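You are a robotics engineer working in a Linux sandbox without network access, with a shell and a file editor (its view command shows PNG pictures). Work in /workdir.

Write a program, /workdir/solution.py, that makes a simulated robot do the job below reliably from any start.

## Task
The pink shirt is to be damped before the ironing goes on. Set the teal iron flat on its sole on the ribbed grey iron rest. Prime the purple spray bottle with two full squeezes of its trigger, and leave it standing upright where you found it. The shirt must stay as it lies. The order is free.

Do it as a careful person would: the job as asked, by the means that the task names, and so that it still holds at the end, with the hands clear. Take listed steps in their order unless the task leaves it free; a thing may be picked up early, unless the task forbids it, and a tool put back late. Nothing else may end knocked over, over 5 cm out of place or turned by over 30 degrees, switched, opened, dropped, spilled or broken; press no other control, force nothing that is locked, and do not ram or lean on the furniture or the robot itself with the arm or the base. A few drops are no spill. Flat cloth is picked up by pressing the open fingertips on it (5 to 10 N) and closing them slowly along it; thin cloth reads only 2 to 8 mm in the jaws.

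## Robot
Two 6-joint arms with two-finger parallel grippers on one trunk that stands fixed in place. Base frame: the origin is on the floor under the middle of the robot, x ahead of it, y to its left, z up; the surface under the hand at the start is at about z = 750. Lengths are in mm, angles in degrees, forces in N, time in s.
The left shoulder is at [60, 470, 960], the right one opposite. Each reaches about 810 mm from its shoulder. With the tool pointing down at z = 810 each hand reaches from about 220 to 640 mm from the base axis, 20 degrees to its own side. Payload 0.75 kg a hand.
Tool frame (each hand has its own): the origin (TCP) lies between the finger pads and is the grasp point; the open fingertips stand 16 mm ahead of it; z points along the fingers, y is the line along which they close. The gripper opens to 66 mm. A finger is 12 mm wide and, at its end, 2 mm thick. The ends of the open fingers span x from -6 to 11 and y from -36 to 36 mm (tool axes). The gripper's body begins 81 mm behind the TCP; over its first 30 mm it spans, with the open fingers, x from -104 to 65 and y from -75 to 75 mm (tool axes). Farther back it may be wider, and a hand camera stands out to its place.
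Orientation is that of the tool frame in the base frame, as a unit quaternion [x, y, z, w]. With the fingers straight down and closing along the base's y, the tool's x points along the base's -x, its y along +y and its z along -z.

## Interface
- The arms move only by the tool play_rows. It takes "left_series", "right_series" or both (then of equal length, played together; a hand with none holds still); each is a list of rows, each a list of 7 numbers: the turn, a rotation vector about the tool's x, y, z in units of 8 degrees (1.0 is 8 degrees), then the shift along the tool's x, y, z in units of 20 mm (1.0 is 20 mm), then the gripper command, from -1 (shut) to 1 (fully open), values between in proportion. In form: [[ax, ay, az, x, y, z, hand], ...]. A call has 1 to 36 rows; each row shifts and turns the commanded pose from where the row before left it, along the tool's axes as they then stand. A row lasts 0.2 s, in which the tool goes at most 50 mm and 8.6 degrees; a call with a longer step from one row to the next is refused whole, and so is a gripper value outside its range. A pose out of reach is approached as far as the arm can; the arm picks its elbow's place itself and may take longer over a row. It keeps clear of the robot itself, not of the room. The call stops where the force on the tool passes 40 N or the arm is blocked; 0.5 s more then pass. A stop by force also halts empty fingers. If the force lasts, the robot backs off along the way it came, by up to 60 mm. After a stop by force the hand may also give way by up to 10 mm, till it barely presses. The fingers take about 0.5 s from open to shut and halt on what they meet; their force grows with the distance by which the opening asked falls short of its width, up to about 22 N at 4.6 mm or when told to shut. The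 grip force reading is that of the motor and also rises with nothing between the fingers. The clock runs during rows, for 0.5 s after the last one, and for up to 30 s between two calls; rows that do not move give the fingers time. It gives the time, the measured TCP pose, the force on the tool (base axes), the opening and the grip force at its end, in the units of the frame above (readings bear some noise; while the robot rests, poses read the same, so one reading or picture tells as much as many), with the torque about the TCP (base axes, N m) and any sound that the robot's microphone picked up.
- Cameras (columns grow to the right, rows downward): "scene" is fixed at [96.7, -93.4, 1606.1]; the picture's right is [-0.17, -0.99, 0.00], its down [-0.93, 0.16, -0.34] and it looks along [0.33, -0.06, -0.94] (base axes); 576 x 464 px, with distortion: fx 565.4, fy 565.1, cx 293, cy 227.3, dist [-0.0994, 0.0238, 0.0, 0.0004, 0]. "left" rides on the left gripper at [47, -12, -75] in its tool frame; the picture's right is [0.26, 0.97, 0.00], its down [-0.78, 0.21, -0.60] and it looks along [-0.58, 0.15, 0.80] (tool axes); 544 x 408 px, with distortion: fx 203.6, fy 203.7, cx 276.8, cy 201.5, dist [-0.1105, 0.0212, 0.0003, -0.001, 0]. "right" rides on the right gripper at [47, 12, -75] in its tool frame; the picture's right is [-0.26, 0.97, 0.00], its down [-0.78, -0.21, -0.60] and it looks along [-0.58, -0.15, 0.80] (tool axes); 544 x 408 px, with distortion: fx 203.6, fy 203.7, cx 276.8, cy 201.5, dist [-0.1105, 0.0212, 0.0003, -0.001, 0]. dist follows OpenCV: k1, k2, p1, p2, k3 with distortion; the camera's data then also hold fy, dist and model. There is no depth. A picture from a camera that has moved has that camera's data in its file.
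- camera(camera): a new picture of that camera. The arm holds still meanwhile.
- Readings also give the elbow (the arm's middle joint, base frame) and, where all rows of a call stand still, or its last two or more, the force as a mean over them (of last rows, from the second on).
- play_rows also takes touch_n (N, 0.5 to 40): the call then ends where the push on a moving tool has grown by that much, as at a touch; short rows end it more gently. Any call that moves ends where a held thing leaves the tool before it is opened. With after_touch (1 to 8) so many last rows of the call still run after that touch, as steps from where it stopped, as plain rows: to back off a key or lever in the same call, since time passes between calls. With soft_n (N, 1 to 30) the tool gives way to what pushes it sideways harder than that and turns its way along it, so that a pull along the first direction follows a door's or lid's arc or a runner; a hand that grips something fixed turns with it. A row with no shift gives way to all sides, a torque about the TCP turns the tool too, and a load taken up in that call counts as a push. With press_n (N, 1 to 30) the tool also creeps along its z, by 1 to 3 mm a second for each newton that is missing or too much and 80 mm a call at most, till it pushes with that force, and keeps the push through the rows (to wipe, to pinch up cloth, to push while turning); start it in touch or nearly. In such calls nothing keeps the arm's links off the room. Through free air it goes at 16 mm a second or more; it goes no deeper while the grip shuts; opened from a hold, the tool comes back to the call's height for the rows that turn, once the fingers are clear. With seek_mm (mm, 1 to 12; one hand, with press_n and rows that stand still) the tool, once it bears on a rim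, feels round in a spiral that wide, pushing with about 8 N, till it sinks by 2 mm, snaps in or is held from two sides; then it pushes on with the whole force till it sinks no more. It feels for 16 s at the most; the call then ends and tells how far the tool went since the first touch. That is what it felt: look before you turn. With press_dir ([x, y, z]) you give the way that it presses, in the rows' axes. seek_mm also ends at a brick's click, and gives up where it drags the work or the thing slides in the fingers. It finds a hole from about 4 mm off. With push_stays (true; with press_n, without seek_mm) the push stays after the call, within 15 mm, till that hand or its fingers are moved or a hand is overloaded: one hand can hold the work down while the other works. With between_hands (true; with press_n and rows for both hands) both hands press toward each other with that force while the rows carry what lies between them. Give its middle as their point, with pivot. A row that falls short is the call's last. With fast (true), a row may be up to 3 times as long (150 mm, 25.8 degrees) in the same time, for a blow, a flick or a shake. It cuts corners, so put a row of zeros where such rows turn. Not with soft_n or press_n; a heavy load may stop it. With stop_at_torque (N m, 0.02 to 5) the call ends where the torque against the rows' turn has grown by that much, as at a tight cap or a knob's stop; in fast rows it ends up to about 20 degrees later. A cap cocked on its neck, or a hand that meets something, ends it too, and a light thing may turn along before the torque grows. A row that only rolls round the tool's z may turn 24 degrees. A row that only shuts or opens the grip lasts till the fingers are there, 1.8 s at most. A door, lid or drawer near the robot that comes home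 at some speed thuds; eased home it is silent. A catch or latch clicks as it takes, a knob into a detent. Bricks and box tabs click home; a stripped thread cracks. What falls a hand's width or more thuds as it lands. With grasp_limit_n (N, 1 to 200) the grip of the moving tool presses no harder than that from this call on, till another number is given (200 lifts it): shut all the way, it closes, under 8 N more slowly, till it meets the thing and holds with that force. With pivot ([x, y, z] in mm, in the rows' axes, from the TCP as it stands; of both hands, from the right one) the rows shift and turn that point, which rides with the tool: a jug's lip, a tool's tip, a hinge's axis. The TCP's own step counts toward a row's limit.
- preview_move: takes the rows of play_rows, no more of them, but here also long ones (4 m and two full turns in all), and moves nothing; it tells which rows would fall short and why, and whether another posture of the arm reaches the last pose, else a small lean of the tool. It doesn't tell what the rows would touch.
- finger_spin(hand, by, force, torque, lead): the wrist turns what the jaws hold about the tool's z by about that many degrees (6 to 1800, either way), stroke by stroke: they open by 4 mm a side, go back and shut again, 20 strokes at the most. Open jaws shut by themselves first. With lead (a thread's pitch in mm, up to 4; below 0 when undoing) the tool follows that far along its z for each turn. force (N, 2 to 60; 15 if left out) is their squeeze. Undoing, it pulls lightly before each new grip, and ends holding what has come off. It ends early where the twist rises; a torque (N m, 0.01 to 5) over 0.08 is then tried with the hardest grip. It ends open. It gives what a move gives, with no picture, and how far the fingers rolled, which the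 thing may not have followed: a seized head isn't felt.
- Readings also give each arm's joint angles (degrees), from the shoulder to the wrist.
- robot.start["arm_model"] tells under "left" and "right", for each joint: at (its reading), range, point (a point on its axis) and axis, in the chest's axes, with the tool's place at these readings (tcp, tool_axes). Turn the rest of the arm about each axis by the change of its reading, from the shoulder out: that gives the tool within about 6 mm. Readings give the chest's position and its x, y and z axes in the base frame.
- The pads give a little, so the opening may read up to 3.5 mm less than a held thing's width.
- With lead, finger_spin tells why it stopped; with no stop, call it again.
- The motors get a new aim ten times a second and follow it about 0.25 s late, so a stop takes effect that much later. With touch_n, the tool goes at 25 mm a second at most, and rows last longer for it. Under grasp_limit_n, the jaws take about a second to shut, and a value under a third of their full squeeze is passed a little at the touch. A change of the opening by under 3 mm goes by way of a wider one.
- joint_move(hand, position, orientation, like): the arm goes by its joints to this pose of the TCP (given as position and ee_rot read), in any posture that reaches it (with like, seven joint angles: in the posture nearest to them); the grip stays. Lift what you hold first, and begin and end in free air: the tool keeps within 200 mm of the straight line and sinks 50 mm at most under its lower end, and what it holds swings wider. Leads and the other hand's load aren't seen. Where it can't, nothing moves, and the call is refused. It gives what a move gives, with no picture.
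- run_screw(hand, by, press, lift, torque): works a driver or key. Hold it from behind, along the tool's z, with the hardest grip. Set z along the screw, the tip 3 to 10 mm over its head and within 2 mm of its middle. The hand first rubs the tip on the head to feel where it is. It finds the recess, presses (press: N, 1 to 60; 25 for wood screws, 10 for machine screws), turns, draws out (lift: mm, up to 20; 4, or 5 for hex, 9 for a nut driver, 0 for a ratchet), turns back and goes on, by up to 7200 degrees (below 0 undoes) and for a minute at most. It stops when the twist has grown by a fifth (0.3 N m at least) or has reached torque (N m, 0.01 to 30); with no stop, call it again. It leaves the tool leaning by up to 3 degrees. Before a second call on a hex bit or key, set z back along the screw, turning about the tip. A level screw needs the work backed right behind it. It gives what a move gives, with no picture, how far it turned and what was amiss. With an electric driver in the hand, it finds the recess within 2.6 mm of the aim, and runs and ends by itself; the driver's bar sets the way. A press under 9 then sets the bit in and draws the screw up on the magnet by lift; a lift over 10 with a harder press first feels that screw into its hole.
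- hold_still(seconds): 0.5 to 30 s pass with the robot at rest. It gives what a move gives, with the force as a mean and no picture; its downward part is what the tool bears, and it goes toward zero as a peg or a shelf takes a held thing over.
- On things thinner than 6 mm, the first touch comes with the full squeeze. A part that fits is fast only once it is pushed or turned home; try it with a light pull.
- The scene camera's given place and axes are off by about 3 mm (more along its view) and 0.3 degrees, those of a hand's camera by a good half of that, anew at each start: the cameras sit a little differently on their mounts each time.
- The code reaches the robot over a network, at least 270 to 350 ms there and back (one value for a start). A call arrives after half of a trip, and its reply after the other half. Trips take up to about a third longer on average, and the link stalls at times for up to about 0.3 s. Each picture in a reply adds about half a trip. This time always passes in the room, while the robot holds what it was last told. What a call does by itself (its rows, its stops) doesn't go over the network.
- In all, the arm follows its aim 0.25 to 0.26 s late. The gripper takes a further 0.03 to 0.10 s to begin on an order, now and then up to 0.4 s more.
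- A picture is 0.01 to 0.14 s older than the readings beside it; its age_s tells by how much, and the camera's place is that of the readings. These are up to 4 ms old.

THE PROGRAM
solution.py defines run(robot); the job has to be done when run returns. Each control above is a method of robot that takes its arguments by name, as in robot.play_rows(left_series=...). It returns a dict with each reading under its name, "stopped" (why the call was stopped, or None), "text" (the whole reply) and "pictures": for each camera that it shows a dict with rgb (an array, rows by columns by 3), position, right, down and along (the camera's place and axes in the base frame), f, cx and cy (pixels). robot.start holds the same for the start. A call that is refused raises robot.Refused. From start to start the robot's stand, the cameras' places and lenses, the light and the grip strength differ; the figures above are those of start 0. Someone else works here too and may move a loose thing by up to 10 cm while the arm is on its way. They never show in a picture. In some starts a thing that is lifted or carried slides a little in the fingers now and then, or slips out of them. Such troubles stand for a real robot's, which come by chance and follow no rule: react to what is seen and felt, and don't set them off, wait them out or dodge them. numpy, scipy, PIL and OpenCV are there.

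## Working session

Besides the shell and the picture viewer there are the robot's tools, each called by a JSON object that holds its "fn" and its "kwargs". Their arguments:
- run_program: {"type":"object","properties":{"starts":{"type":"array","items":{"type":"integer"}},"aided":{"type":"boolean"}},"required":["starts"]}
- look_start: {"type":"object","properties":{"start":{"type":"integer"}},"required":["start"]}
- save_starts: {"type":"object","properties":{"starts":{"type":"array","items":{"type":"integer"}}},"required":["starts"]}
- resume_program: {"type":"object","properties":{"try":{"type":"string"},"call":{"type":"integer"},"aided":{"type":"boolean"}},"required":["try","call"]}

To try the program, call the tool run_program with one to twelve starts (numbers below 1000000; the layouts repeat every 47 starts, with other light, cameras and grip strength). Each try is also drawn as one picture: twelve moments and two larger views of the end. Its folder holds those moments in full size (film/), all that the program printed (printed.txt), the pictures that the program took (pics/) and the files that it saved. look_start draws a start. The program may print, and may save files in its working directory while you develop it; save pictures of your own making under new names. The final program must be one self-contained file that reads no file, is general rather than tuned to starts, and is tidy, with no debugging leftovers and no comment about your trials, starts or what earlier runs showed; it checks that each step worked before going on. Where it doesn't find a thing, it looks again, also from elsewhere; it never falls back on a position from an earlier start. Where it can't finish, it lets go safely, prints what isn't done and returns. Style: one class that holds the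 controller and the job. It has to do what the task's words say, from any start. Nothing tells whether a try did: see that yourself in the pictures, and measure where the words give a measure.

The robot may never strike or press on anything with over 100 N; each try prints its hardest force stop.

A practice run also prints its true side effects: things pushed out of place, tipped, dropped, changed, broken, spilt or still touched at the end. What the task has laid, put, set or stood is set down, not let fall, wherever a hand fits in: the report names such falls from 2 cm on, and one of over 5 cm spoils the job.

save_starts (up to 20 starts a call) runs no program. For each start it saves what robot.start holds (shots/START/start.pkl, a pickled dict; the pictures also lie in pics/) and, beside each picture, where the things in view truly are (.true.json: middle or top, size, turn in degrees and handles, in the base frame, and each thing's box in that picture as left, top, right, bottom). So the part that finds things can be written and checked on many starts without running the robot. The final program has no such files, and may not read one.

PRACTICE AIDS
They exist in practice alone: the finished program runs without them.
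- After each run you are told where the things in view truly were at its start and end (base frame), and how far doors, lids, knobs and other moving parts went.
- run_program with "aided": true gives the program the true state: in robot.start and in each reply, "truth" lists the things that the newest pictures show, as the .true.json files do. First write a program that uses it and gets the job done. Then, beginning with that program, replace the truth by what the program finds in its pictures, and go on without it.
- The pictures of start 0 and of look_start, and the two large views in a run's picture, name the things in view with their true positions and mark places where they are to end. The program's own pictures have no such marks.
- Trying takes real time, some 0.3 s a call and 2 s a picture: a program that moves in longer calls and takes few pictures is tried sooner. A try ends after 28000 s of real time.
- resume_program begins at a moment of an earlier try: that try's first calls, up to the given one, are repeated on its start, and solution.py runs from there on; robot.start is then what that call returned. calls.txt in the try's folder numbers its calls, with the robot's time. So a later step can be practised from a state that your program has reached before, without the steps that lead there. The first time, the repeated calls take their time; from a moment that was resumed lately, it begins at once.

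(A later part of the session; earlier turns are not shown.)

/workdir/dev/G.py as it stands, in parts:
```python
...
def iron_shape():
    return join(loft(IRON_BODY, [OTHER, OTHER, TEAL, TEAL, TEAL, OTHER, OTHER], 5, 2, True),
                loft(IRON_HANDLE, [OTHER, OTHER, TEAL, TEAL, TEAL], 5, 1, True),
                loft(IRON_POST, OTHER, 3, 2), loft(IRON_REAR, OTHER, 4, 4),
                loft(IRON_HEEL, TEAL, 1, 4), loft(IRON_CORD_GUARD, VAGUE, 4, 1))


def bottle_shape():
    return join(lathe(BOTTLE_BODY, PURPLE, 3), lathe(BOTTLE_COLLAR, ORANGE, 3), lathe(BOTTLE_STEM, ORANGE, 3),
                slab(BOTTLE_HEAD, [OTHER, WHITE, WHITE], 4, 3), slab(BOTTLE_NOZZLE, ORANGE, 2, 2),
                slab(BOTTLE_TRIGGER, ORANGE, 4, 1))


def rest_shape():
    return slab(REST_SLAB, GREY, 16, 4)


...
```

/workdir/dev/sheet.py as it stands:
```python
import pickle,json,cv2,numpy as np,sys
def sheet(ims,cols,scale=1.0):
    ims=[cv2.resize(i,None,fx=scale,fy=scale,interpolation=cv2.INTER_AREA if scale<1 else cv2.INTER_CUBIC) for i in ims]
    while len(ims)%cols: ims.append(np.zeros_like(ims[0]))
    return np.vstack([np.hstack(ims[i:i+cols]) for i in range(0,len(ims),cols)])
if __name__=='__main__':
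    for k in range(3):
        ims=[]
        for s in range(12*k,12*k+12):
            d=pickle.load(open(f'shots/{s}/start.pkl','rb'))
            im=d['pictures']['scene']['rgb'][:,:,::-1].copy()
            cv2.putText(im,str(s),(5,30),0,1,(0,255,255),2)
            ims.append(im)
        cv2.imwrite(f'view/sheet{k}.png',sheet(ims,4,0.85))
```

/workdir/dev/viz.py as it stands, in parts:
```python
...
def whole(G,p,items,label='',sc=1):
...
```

```bash
cd /workdir && cat > dev/pr.sh <<'E'
#!/bin/bash
# compact log view
sed -e 's/<move_iron//; s/<prime_bottle/<pb/; s/ R\[[^]]*\] y-\?[0-9]* t0//; s/  */ /g; s/\[ /[/g; s/ \]/]/g; s/trig -0.0//; s/the force on the tool passed.*/FORCE/' "$1/printed.txt" | sed -n "${2:-1,\$}p" | cut -c1-${3:-230}
E
chmod +x dev/pr.sh; dev/pr.sh runs/012_start0 1,135 | sed 's/ B\[450, 8, 862\] y-90 t0//'
```

```text
 . 3.9 settle<park<overviews<survey l n16 [299.9 492.8 1086.2] F [6 0 4] w 66.1 0.1 [-6.5 -21.7 106.9 1.3 95.6 -6.6] I[460, -107, 817] y179 t6 z745  
 settled True [0.1 -2.8 3.8 1.4 -0.6 0.2] sag [1. -0.3 -0.3 -1. 0.1 1.5]
 . 6.6 settle<park<overviews<survey r n9 [296.6 -488.4 1090.] F [-3 2 0] w 66.1 0.0 [-5. -22.9 107.1 0.6 95.5 -5.] I[460, -107, 817] y179 t6 z745  
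 settled True [3.4 -1.6 0. -0.6 0.3 -0.1] sag [0.2 0.7 -0.5 -0.5 0.1 0.2]
PIC 0 scene overviews<survey I[460, -107, 817] y179 t6 z745 
 search 7 [355.7 -232.1 750.] yaw 89.9 tilt 0.0 share 0.60
 search 4 [446.6 -2.8 750.] yaw 89.5 tilt 0.0 share 0.96
 search 3 [449. -109.3 759.1] yaw 178.3 tilt 6.0 share 0.86
PREVIEW every row is in reach
PLAN right [-20. 0. 180.] 7 [355.7 -237.1 779.] yaw 89.9 tilt 0.0
 . 14.7 take_iron r n17 [478. -145.6 947.4] F [-13 -7 -5] w 53.9 0.0 [30.6 32.9 65.7 19.8 77.5 29.9] I[460, -107, 817] y179 t6 z745  
PIC 1 right take_iron I[460, -107, 817] y179 t6 z745 
 track [453. -99.6 765.6] yaw 176.6 tilt 7.2 share 0.91 change [4. 9.7 6.5 2.1 0.8 -1.9]
 . 17.6 settle<take_iron r n7 [479.6 -121.6 904.7] F [-14 -8 -4] w 53.9 0.1 [31.9 36.4 68.5 23.3 69.2 29.6] I[460, -107, 817] y179 t6 z745  
 . 19.2 settle<take_iron r n4 [478.6 -122.7 908.4] F [-8 -5 -4] w 53.9 0.1 [31.9 36. 68.6 23.3 69.6 29.3] I[460, -107, 817] y179 t6 z745  
 settled True [0.5 0.1 1.4 0.2 -0.1 -0.1] sag [-0.2 -0.8 0. 0.3 -0.3 -0.3]
PIC 2 right take_iron I[460, -107, 817] y179 t6 z745 
 track [453. -101. 764.8] yaw 176.2 tilt 7.1 share 0.90 change [-0.1 -1.4 -0.8 -0.1 -0.1 -0.4]
 . 22.1 settle<take_iron r n7 [475.9 -104.3 868.2] F [-6 -6 -2] w 53.9 0.1 [33.8 39.6 70.1 24. 63.3 29.4] I[460, -107, 817] y179 t6 z745  
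 . 23.8 settle<take_iron r n4 [476.9 -107.3 867.4] F [11 7 0] w 53.9 0.1 [33.5 39.6 70.3 24. 63.4 29.1] I[460, -107, 817] y179 t6 z745  
 settled True [-1.9 0.4 0.3 -0. 0.1 0.1] sag [-0.2 -1.2 0.7 0.3 -0.3 -0.5]
PIC 3 right take_iron I[460, -107, 817] y179 t6 z745 
 track [452.4 -102.4 764.8] yaw 176.1 tilt 7.2 share 0.78 change [-0.5 -1.4 -0. -0.1 0.2 -0.1]
 settled True [-2.1 -0.8 0.2 -0.2 0.3 0.] sag [-0.2 -1.2 0.7 0.3 -0.3 -0.5]
 . 26.6 take_iron r n4 [475.9 -107.4 867.3] F [3 2 0] w 32.6 21.6 [33.5 39.6 70.4 24.1 63.7 29.1] I[460, -107, 817] y179 t6 z745  
PIC 4 scene carry_iron I[460, -107, 817] y179 t6 z745 
 . 29.2 settle<carry_iron r n6 [476. -119.5 878.9] F [16 8 -1] w 33.3 21.9 [32.5 38.1 70.5 23.2 66.2 29.4] I[458, -115, 817] y178 t6 z745  
 . 30.9 settle<carry_iron r n4 [475.9 -116.6 879.8] F [12 8 -5] w 33.1 22.3 [32.7 37.9 70.7 23.8 65.5 29.4] I[458, -113, 817] y178 t6 z745  
 . 32.5 settle<carry_iron r n4 [475. -116.1 883.6] F [18 10 -7] w 32.9 22.0 [32.8 37.6 70.6 23.5 65.9 29.8] I[456, -114, 820] y178 t8 z744  
 settled True [1.1 0.7 3.6 0.4 -0.4 0.1] sag [0.1 -2.6 0.4 0.7 -0.3 -0.5]
 . 34.6 settle<carry_iron r n6 [456.8 -138.2 888.8] F [-1 0 -12] w 32.9 22.0 [33.2 28.3 85.8 21.8 54.2 41.4] I[436, -131, 826] y167 t12 z740  
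 settled True [1.5 -0.8 -1.3 -0. 0.1 -0.6] sag [-0. -2.4 0.3 0.6 -0.4 -0.2]
 . 36.9 settle<carry_iron r n7 [438.5 -162.8 890.8] F [10 6 -8] w 32.9 22.1 [34.1 20.6 98. 17.7 44.6 57.3] I[419, -150, 828] y154 t15 z738  
 settled True [1.1 0.8 -2.9 -0.3 0.3 -0.4] sag [0. -2. -0.1 0.4 -0.4 0.3]
 . 39.0 settle<carry_iron r n7 [422.9 -179.8 903.9] F [-12 -7 -3] w 0.2 17.1 [35.9 13.6 106.5 10.6 37.9 76.7] I[414, -157, 823] y147 t10 z742  ['stopped in row 7 (right hand): the held thing left the tool; t
 . 40.5 move_iron r n1 [422.7 -179.8 904.2] F [-5 -4 1] w 54.0 0.1 [35.7 13.6 106.4 11.1 38.2 76.3] I[414, -157, 823] y147 t10 z742  
 . 43.0 withdraw r n8 [413.7 -193.2 965.] F [0 0 -2] w 54.0 0.0 [34.7 5.3 105.8 10.7 45.2 77.3] I[414, -157, 823] y147 t10 z742  
 . 47.0 withdraw r n16 [298.2 -488.4 1091.2] F [-3 0 -2] w 66.1 0.1 [-5.1 -23. 107. 0.8 95.1 -5.] I[414, -157, 823] y147 t10 z742  
Setback: stopped in row 7 (right hand): the held thing left the tool; the commanded pose is now the measured one
 settled True [0.7 -2.7 3.1 1.3 -0.2 0.1] sag [1. -0.3 -0.3 -1. 0.1 1.5]
 settled True [1.8 -1.6 -1.2 -0.8 1. 0.1] sag [0.4 -0.2 0.1 -0.7 -0.1 0.2]
PIC 5 scene overviews<survey I[414, -157, 823] y147 t10 z742 
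 search 7 [355.7 -231.9 750.] yaw 89.8 tilt 0.0 share 0.57
 search 4 [446.5 -2.8 750.] yaw 89.4 tilt 0.0 share 0.96
 search 3 [400.6 -160.8 762.] yaw 147.1 tilt 9.6 share 0.92
PREVIEW every row is in reach
PLAN right [-5. 0. 180.] 5 [355.7 -236.9 779.] yaw 89.8 tilt 0.0
 . 54.7 take_iron r n16 [438.6 -171.4 957.6] F [2 1 0] w 54.1 0.0 [35.6 29.4 67.6 6.5 87.4 67.8] I[414, -157, 823] y147 t10 z742  
PIC 6 right take_iron I[414, -157, 823] y147 t10 z742 
 track [401.2 -148.9 768.6] yaw 145.4 tilt 9.9 share 0.81 change [0.6 11.9 6.5 2.2 0.1 -1.9]
 . 57.6 settle<take_iron r n7 [432.8 -162.8 912.7] F [12 9 1] w 54.1 0.0 [35.9 29.7 75.9 8.9 76.6 68.3] I[414, -157, 823] y147 t10 z742  
 settled True [-0.5 0. 2.2 0.2 0.1 0.] sag [0.2 -1.1 0.4 -0.1 -0.2 -0.]
PIC 7 right take_iron I[414, -157, 823] y147 t10 z742 
 track [401.6 -150.3 769.5] yaw 145.2 tilt 10.4 share 0.80 change [0.4 -1.4 1. 0.3 0.5 -0.2]
 . 60.5 settle<take_iron r n7 [429.7 -157.9 873.7] F [13 9 2] w 54.1 0.1 [36.3 32.2 79.6 10.1 70.3 67.6] I[414, -157, 823] y147 t10 z742  
 . 62.1 settle<take_iron r n4 [425.5 -160.7 868.7] F [-9 -6 -5] w 54.1 0.0 [36.3 32.2 80.6 10.1 70.2 67.1] I[414, -157, 823] y147 t10 z742  
 . 63.8 settle<take_iron r n4 [430. -159.6 872.9] F [10 7 0] w 54.1 0.0 [36.1 32.2 79.7 10. 70.3 67.3] I[414, -157, 823] y147 t10 z742  
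 settled True [-1.9 -0.4 -1.8 -0.1 0.2 -0.] sag [0.2 -1.2 1.1 -0.2 -0.6 0.1]
PIC 8 right take_iron I[414, -157, 823] y147 t10 z742 
 track [399.2 -149.8 769.4] yaw 144.8 tilt 11.2 share 0.74 change [-2.4 0.5 -0.1 0.4 0.8 -0.4]
 . 66.2 settle<take_iron r n4 [427.1 -159.4 872.1] F [12 10 1] w 54.1 0.1 [36. 32.2 80.1 10.8 70.5 67.4] I[414, -157, 823] y147 t10 z742  
 settled True [-0. -1.1 -1.5 -0. 0.1 -0.] sag [0.1 -1.2 1.2 -0.2 -0.7 -0.]
 . 68.1 take_iron r n4 [426.6 -159.1 871.7] F [-1 1 1] w 32.9 22.2 [36. 32.1 80.3 10.9 70.3 67.4] I[414, -157, 822] y147 t9 z743  
PIC 9 scene carry_iron I[414, -157, 822] y147 t9 z743 
 . 70.5 settle<carry_iron r n5 [423.1 -170.3 876.5] F [8 5 -9] w 32.8 22.1 [35.3 30.8 81.6 10.6 71.6 66.9] I[409, -168, 828] y147 t11 z745  
 . 72.3 settle<carry_iron r n5 [423.6 -168.8 883.6] F [6 3 -10] w 32.8 21.9 [35.4 30.3 81. 10.4 72.3 67.4] I[410, -166, 835] y147 t11 z752  
 . 74.0 settle<carry_iron r n4 [425.3 -167.1 888.4] F [8 5 -10] w 32.8 21.2 [35.4 29.7 81. 10.7 71.9 67.2] I[412, -163, 840] y147 t11 z757  
 settled True [-0.9 0.3 0.3 -0.1 0.1 0.] sag [0.3 -2.6 0.8 0.2 -0.5 0.2]
 . 76.1 settle<carry_iron r n6 [407. -186.4 890.2] F [15 10 -8] w 32.8 22.1 [35.6 22.6 92.2 9.1 64.1 81.] I[398, -180, 841] y133 t8 z764  
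 settled True [1. -1.3 -0.5 -0.2 0.1 -0.3] sag [0.2 -2.5 0.7 0.1 -0.3 0.3]
 . 78.1 settle<carry_iron r n6 [389.5 -207.1 892.2] F [4 3 -11] w 32.8 22.6 [36.1 16.3 101.7 6.3 57.9 97.] I[384, -199, 843] y119 t6 z771  
 settled True [1.4 -0. -1.7 -0.2 0.1 0.3] sag [0.1 -2.1 0.4 -0. -0.2 0.1]
 . 80.2 settle<carry_iron r n6 [373.9 -224.2 893.9] F [11 7 -8] w 32.7 22.7 [37.3 11.2 108.9 2. 53.4 114.2] I[375, -214, 843] y105 t8 z766  
 settled True [-0.6 -0.6 -2.8 -0.1 0.4 -0.1] sag [0.1 -1.9 0.5 0.1 -0.3 0.1]
 . 82.3 settle<carry_iron r n6 [355.3 -242. 893.8] F [2 0 -12] w 32.7 21.8 [38.9 6.6 115.5 -3. 50.7 132.8] I[362, -232, 844] y92 t10 z763  
 settled True [0.5 1.2 -2.3 -0.2 -0. -0.2] sag [0.2 -1.5 0.4 -0.1 -0.5 0.5]
PIC 10 scene carry_iron I[362, -232, 844] y92 t10 z763 
 track [362.5 -227. 784.8] yaw 91.2 tilt 8.7 share 1.00 change [7.4 10.9 3.4 7.3 -4.4 0.9]
 . 85.0 settle<carry_iron r n6 [355.9 -238. 895.5] F [-5 -4 -11] w 32.7 22.0 [41. 11.4 108.1 -6.1 61.5 136.9] I[361, -228, 847] y91 t10 z766  
 settled True [0.9 0.4 -0.4 -0.2 0.1 0.1] sag [0.2 -1.2 0.1 -0.2 -0.2 0.5]
PIC 11 scene carry_iron I[361, -228, 847] y91 t10 z766 
 track [355.9 -228.2 784.1] yaw 86.9 tilt 5.0 share 0.76 change [8. 18.8 1.2 4.4 -0.2 -2.2]
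 . 87.7 settle<carry_iron r n6 [348.8 -249.9 895.4] F [4 4 -8] w 32.7 21.5 [40.6 6.3 115.6 -7.4 53.8 134.8] I[356, -237, 847] y95 t14 z758  
 . 89.4 settle<carry_iron r n4 [347.8 -251.6 894.2] F [2 2 -11] w 32.7 21.7 [40.5 6.2 115.9 -7.4 53.8 134.9] I[355, -239, 846] y95 t14 z758  
 settled True [0.2 -0.3 0.5 -0. -0.1 0.2] sag [0.1 -1.5 0.4 -0.3 -0.4 0.4]
PIC 12 scene carry_iron I[355, -239, 846] y95 t14 z758 
 track [351. -237.3 783.6] yaw 89.1 tilt 1.8 share 0.72 change [3.5 18.7 2.3 6. 1. -2.4]
 . 91.7 settle<carry_iron r n4 [350.7 -249.2 894.2] F [2 -1 -10] w 32.7 22.2 [41.5 7. 115. -9.7 54.4 136.5] I[359, -238, 846] y96 t13 z759  
 settled True [-0.1 0.7 0.2 0.2 -0.1 0.1] sag [0.1 -1.5 0.5 -0.2 -0.5 0.3]
PIC 13 right carry_iron I[359, -238, 846] y96 t13 z759 
 . 94.3 set_down r n6 [350.4 -249.4 886.9] F [0 -2 -11] w 32.7 22.5 [41.5 7.6 115.9 -9.8 52.7 136.7] I[358, -238, 839] y96 t13 z752  
 . 96.5 set_down r n6 [350.8 -249. 883.9] F [-4 -6 -8] w 32.7 21.7 [41.7 7.9 116.1 -10.3 52. 137.4] I[358, -238, 836] y95 t12 z751  
 . 98.6 set_down r n6 [351.2 -247.4 881.5] F [-7 -6 -6] w 33.2 22.0 [41.6 8.4 116. -9.9 51.5 136.9] I[358, -238, 833] y95 t10 z753  
 . 100.7 set_down r n6 [354.3 -245.4 878.2] F [0 -1 -2] w 33.2 22.2 [41.7 9. 116. -10.5 50.3 137.5] I[360, -237, 830] y94 t7 z754  
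 . 102.8 set_down r n6 [354. -245.2 877.1] F [8 10 6] w 33.2 22.2 [41.6 9.1 116. -10.3 50.2 137.1] I[359, -237, 829] y94 t7 z755  
 . 104.9 set_down r n6 [355. -246. 875.9] F [9 10 6] w 33.2 22.2 [41.5 9.2 116.3 -10.4 49.7 137.4] I[359, -238, 828] y94 t6 z755  
 . 107.0 set_down r n4 [355.1 -244.8 874.5] F [12 14 -1] w 33.2 21.9 [41.5 9.1 116.7 -10.4 48.7 137.] I[359, -237, 827] y95 t5 z756  
 . 109.1 set_down r n4 [354.6 -248. 874.5] F [5 5 -3] w 54.3 0.1 [41.2 9. 116.9 -10.4 49.1 137.1] I[358, -231, 820] y97 t0 z761  
 . 111.8 withdraw r n9 [345.3 -248. 925.6] F [1 3 1] w 54.3 0.0 [42.3 2.6 114. -9.4 58.1 136.5] I[358, -231, 820] y97 t0 z761  
 . 116.1 withdraw r n17 [298.6 -489.1 1086.7] F [4 2 -1] w 65.8 0.0 [-4.9 -21.9 107. 0.4 95.7 -4.5] I[358, -231, 820] y97 t0 z761  
 settled True [1. -2.7 3.3 1.4 -0.2 0.1] sag [1. -0.3 -0.3 -1. 0.1 1.5]
 settled True [1.4 -0.9 3.3 -0.5 -0.7 0.3] sag [0.2 -0.6 0.3 -0.6 -0.2 0.1]
PIC 14 scene overviews<survey I[358, -231, 820] y97 t0 z761 
 search 7 [354.7 -212.5 750.] yaw 89.9 tilt 0.0 share 0.36
 search 4 [446.5 -2.7 750.] yaw 89.4 tilt 0.0 share 0.96
 search 3 [352.6 -233.9 760.4] yaw 96.6 tilt 0.5 share 0.97
PREVIEW every row is in reach
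PLAN ('left', 1, 0)
 . 125.7 prime_bottle l n23 [328.3 1.4 904.7] F [-1 5 1] w 66.1 0.0 [81.6 47.9 87.8 -96.9 84.4 137.8] I[358, -231, 820] y97 t0 z761  
PIC 15 left prime_bottle I[358, -231, 820] y97 t0 z761 
 track [451.1 1.6 758.6] yaw 91.3 tilt 0.8 share 0.99 change [4.6 4.3 8.6 -0.6 0.6 1.9]
 jaws in bottle [1.3 124.4 144.7 -1.4 1.2 -1.9] off [0. 0. 0.]
 . 130.1 settle<pb l n14 [388.2 13.7 907.3] F [-2 7 -1] w 66.1 0.0 [74.6 48.6 84.5 -98.2 80.4 134.2] I[358, -231, 820] y97 t0 z761  
 settled True [0.7 1. 1.2 0.1 0.2 0.4] sag [0.1 -0.3 -0.5 0.3 0.2 -0.2]
PIC 16 left prime_bottle I[358, -231, 820] y97 t0 z761 
 track [453.3 1.1 758.2] yaw 91.0 tilt 0.4 share 0.90 change [2.2 -0.5 -0.3 0.1 -0.7 -0.3]
 jaws in bottle [11.7 66.1 148.9 0.5 0.2 1.9] off [0.3 -0.9 -1.4]
 . 133.5 settle<pb l n9 [418.2 14.8 906.4] F [0 -1 -1] w 66.1 0.1 [71.2 50. 81.8 -100.6 77.9 133.3] I[358, -231, 820] y97 t0 z761  
 settled True [1.2 0.9 0.9 0. -0.3 0.1] sag [-0. -0.3 -0.5 0.1 0.3 -0.2]
PIC 17 left prime_bottle I[358, -231, 820] y97 t0 z761 
 track [453.2 0.5 757.3] yaw 91.1 tilt 0.6 share 0.88 change [-0.1 -0.7 -0.9 -0.1 -0.3 0.2]
 jaws in bottle [12.9 35.3 149.3 0.6 -0.1 1.7] off [0.2 -0.8 -1.6]
 settled True [0.4 0.5 -0.3 -0.1 -0.6 0.3] sag [-0. -0.3 -0.5 0.1 0.3 -0.2]
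PIC 18 left prime_bottle I[358, -231, 820] y97 t0 z761 
 track [453.4 0.5 757.4] yaw 91.2 tilt 0.6 share 0.88 change [0.2 0. 0.1 0. 0. 0.1]
 jaws in bottle [12.9 35.6 149.2 0.6 -0.1 1.6] off [0.2 -0.9 -1.7]
 . 137.5 settle<pb l n9 [454.7 17.9 907.2] F [0 1 -1] w 66.1 0.0 [67.2 51.8 78.1 -103. 75.2 132.1] I[358, -231, 820] y97 t0 z761  
 settled True [-0.9 -0.7 -0.7 0.1 -0.1 -0.1] sag [0.1 -0.1 -0.5 -0. 0.4 -0.1]
PIC 19 left prime_bottle I[358, -231, 820] y97 t0 z761 
 track [456.6 0.1 757.6] yaw 91.0 tilt 1.5 share 0.86 change [3.2 -0.4 0.2 -0. -1. -0.3]
 jaws in bottle [15.6 -0.4 149.6 1.1 0. 2.3] off [0.2 -0.9 -1.7]
 settled True [-0.4 -1.1 -0.5 0.1 -1.1 -0.3] sag [0.1 -0.1 -0.5 -0. 0.4 -0.1]
 . 140.5 settle<pb l n7 [454.1 16.5 914.1] F [-1 4 -3] w 66.1 0.0 [67.3 51.6 77.8 -103.6 76. 131.3] I[358, -231, 820] y97 t0 z761  
 . 142.3 settle<pb l n5 [453.8 16.2 917.6] F [6 -16 -6] w 66.1 0.0 [67.3 51. 78.1 -103.7 75.7 131.8] I[358, -231, 820] y97 t0 z761  
 settled True [0.3 -0.3 1.1 0.2 -0.1 -0.] sag [0. -0.7 -0.3 -0.2 0.2 -0.2]
```

```bash
cd /workdir && dev/pr.sh runs/012_start1 1,42 | sed 's/ B\[550, 108, 862\] y-90 t0//'
```

```text
 . 3.8 settle<park<overviews<survey l n15 [297.9 493.2 1089.1] F [-4 2 -4] w 66.1 0.0 [-6.6 -22.5 107. 1.2 95.5 -6.3] I[560, -7, 817] y179 t6 z745  
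 settled True [2.1 -3.2 0.9 1.1 0.2 -0.1] sag [1. 0.3 -0.4 -0.9 0.2 1.2]
 . 7.4 settle<park<overviews<survey r n13 [298.1 -487.8 1089.9] F [1 0 1] w 66.2 0.1 [-5. -22.7 107. 0.9 95.5 -4.8] I[560, -7, 817] y179 t6 z745  
 settled True [1.9 -2.2 0.1 -0.9 0.3 0.1] sag [0.2 0.5 -0.4 -0.8 0.1 0.1]
PIC 0 scene overviews<survey I[560, -7, 817] y179 t6 z745 
 search 3 [557.4 -0.9 758.8] yaw 178.6 tilt 5.7 share 0.91
 search 7 [463.1 -123.4 750.] yaw 90.0 tilt 0.0 share 0.81
 search 4 [553.1 104.9 750.] yaw 89.9 tilt 0.0 share 0.84
PREVIEW every row is in reach
PLAN right [-35. 35. -0.] 7 [463.1 -128.4 779.] yaw 90.0 tilt 0.0
 . 24.8 take_iron r n27 [521.7 -48.2 928.3] F [-8 -6 -1] w 54.1 0.0 [42.6 32.1 78.8 -1.2 26.4 -123.1] I[560, -7, 817] y179 t6 z745  
PIC 1 right take_iron I[560, -7, 817] y179 t6 z745 
 track [550.4 -5.8 761.3] yaw 176.3 tilt 9.0 share 0.92 change [-7. -4.8 2.4 1.9 3. -2.5]
 . 27.6 settle<take_iron r n7 [553.6 -32.2 891.8] F [1 3 1] w 54.1 0.0 [41.3 41.6 69.3 1.8 26.3 -121.6] I[560, -7, 817] y179 t6 z745  
 . 29.3 settle<take_iron r n4 [552.4 -33.1 890.7] F [-2 -3 -1] w 54.1 0.1 [41.3 41.5 69.3 2. 26.8 -121.7] I[560, -7, 817] y179 t6 z745  
 . 31.0 settle<take_iron r n4 [551.3 -32.6 890.6] F [16 13 -2] w 54.1 0.0 [41.3 41.3 69.9 2.6 26.1 -122.5] I[560, -7, 817] y179 t6 z745  
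 . 32.6 settle<take_iron r n4 [552.4 -33.1 898.3] F [7 6 -1] w 54.1 0.1 [41.3 40.7 69.5 2.3 26.9 -122.1] I[560, -7, 817] y179 t6 z745  
 settled True [-0.2 0.1 -2.4 0. 0.1 0.] sag [-0.2 -1. 0.1 0.5 -0.3 -0.5]
PIC 2 right take_iron I[560, -7, 817] y179 t6 z745 
 track [551.1 -6.3 762.6] yaw 176.7 tilt 9.5 share 0.89 change [0.8 -0.5 1.3 0.1 0.5 0.4]
 . 35.5 settle<take_iron r n7 [575.8 -12. 867.9] F [-7 -5 -2] w 54.1 0.3 [41. 50.1 57.7 4. 29.3 -123.6] I[560, -7, 817] y179 t6 z745  
 . 37.2 settle<take_iron r n4 [575.9 -13.4 862.5] F [13 12 -1] w 54.1 0.1 [40.9 50.6 57.8 4. 29.3 -124.1] I[560, -7, 817] y179 t6 z745  
 settled True [0.4 0.8 1.6 0.2 -0. -0.3] sag [-0.1 -0.7 -0.2 0.1 -0.3 -0.]
PIC 3 right take_iron I[560, -7, 817] y179 t6 z745 
 track [552.6 -5.1 761.7] yaw 176.0 tilt 8.4 share 0.91 change [1.4 1.1 -0.9 0.2 -1.2 -0.8]
 settled True [-0.4 1.2 1.1 0.4 -1.2 -1.] sag [-0.1 -0.7 -0.2 0.1 -0.3 -0.]
 . 39.4 take_iron r n4 [576. -13.3 862.1] F [8 7 0] w 32.2 33.2 [41. 50.5 58.2 3.9 28.6 -123.6] I[561, -8, 817] y178 t6 z745  
PIC 4 scene carry_iron I[561, -8, 817] y178 t6 z745 
 . 42.0 settle<carry_iron r n6 [572.8 -22.5 862.9] F [-3 0 -8] w 32.5 33.1 [40.4 49.2 59.8 5. 30.1 -124.7] I[557, -17, 817] y177 t6 z745  
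 . 43.9 settle<carry_iron r n5 [575.2 -23.3 866.8] F [16 14 -12] w 32.5 32.9 [40.3 49.2 59.1 4.2 30.8 -124.2] I[560, -18, 821] y177 t6 z750  
 . 45.4 settle<carry_iron r n5 [573.7 -24.8 863.] F [-7 -5 -3] w 32.5 32.8 [40.3 49.2 59.4 4.1 31.1 -124.2] I[558, -20, 817] y177 t6 z745  ['stopped in row 4 (right hand): FORCE
 . 47.5 set_down r n6 [575.8 -24.1 862.8] F [10 9 -14] w 32.5 32.8 [40.3 49.2 60. 4. 29.3 -124.2] I[561, -19, 817] y177 t6 z746  
 . 49.6 set_down r n6 [575.6 -25.3 862.7] F [5 4 -11] w 32.5 32.8 [40.2 49.2 59.9 4. 29.7 -123.9] I[560, -20, 817] y177 t6 z745  
 . 51.2 set_down r n4 [577.4 -24.7 862.5] F [-9 -7 -6] w 32.5 33.1 [40.2 49.3 60. 3.9 28.9 -123.6] I[562, -19, 817] y177 t6 z745  
 . 53.2 set_down r n4 [577.7 -23.9 863.4] F [-4 -1 -5] w 53.8 0.1 [40.1 49.3 59.9 4.4 28.7 -124.4] I[562, -19, 817] y177 t6 z745  
 . 55.9 withdraw r n9 [555.3 -47.3 901.] F [16 12 -1] w 53.8 0.1 [39.7 39.1 72. 5.3 26.1 -125.5] I[562, -19, 817] y177 t6 z745  
 . 62.2 withdraw r n27 [291.2 -492. 1091.5] F [-1 -2 -2] w 65.7 0.1 [-7.2 -24.4 108.1 2. 95.3 -7.3] I[562, -19, 817] y177 t6 z745  
Setback: stopped in row 4 (right hand): FORCE
 settled True [1.2 -3.2 0.8 1. 0.3 0.] sag [1. 0.3 -0.4 -0.9 0.2 1.2]
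 settled True [8.8 2. -1.5 -1.9 1.3 -0.2] sag [1. 1.2 -1.7 -1.4 1.4 1.8]
PIC 5 scene overviews<survey I[562, -19, 817] y177 t6 z745 
 search 3 [559. -12.6 759.2] yaw 176.9 tilt 5.7 share 0.92
```

```bash
cd /workdir && cat > dev/ev.py <<'E'
"""ev.py RUN pics [cols] [scale]: pictures with the fits drawn in"""
import sys,pickle; sys.path.insert(0,'dev')
import G,numpy as np,cv2,viz
from sheet import sheet
run=sys.argv[1]; L=pickle.load(open(run+'/log.pkl','rb')); EV=pickle.load(open(run+'/ev.pkl','rb')); H=pickle.load(open(run+'/hid.pkl','rb'))
S={len(s[0]):s for s in (G.iron_shape(),G.bottle_shape(),G.rest_shape())}
ims=[]
for i in eval('['+sys.argv[2]+']'):
    tag,c,r,st=L[i]; p=dict(r['pictures'][c])
    if i in H: p['hidden']=H[i]
    im=viz.whole(G,p,[(S[n],out[0]) for k,n,g,out in EV if k==i],f'{i} {c} {tag}')
    if i in H: cv2.drawContours(im,cv2.findContours(H[i].astype(np.uint8),cv2.RETR_LIST,cv2.CHAIN_APPROX_NONE)[0],-1,(0,255,255),1)
    ims.append(cv2.copyMakeBorder(im,0,464-im.shape[0],0,576-im.shape[1],0))
cv2.imwrite('view/log.png',sheet(ims,int(sys.argv[3]) if len(sys.argv)>3 else 3,float(sys.argv[4]) if len(sys.argv)>4 else 1))
E
python dev/ev.py runs/012_start0 4,10,12,13,3,14; cp view/log.png view/a.png;  python dev/ev.py runs/012_start1 1,3,4
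```

```text
(no output)
```

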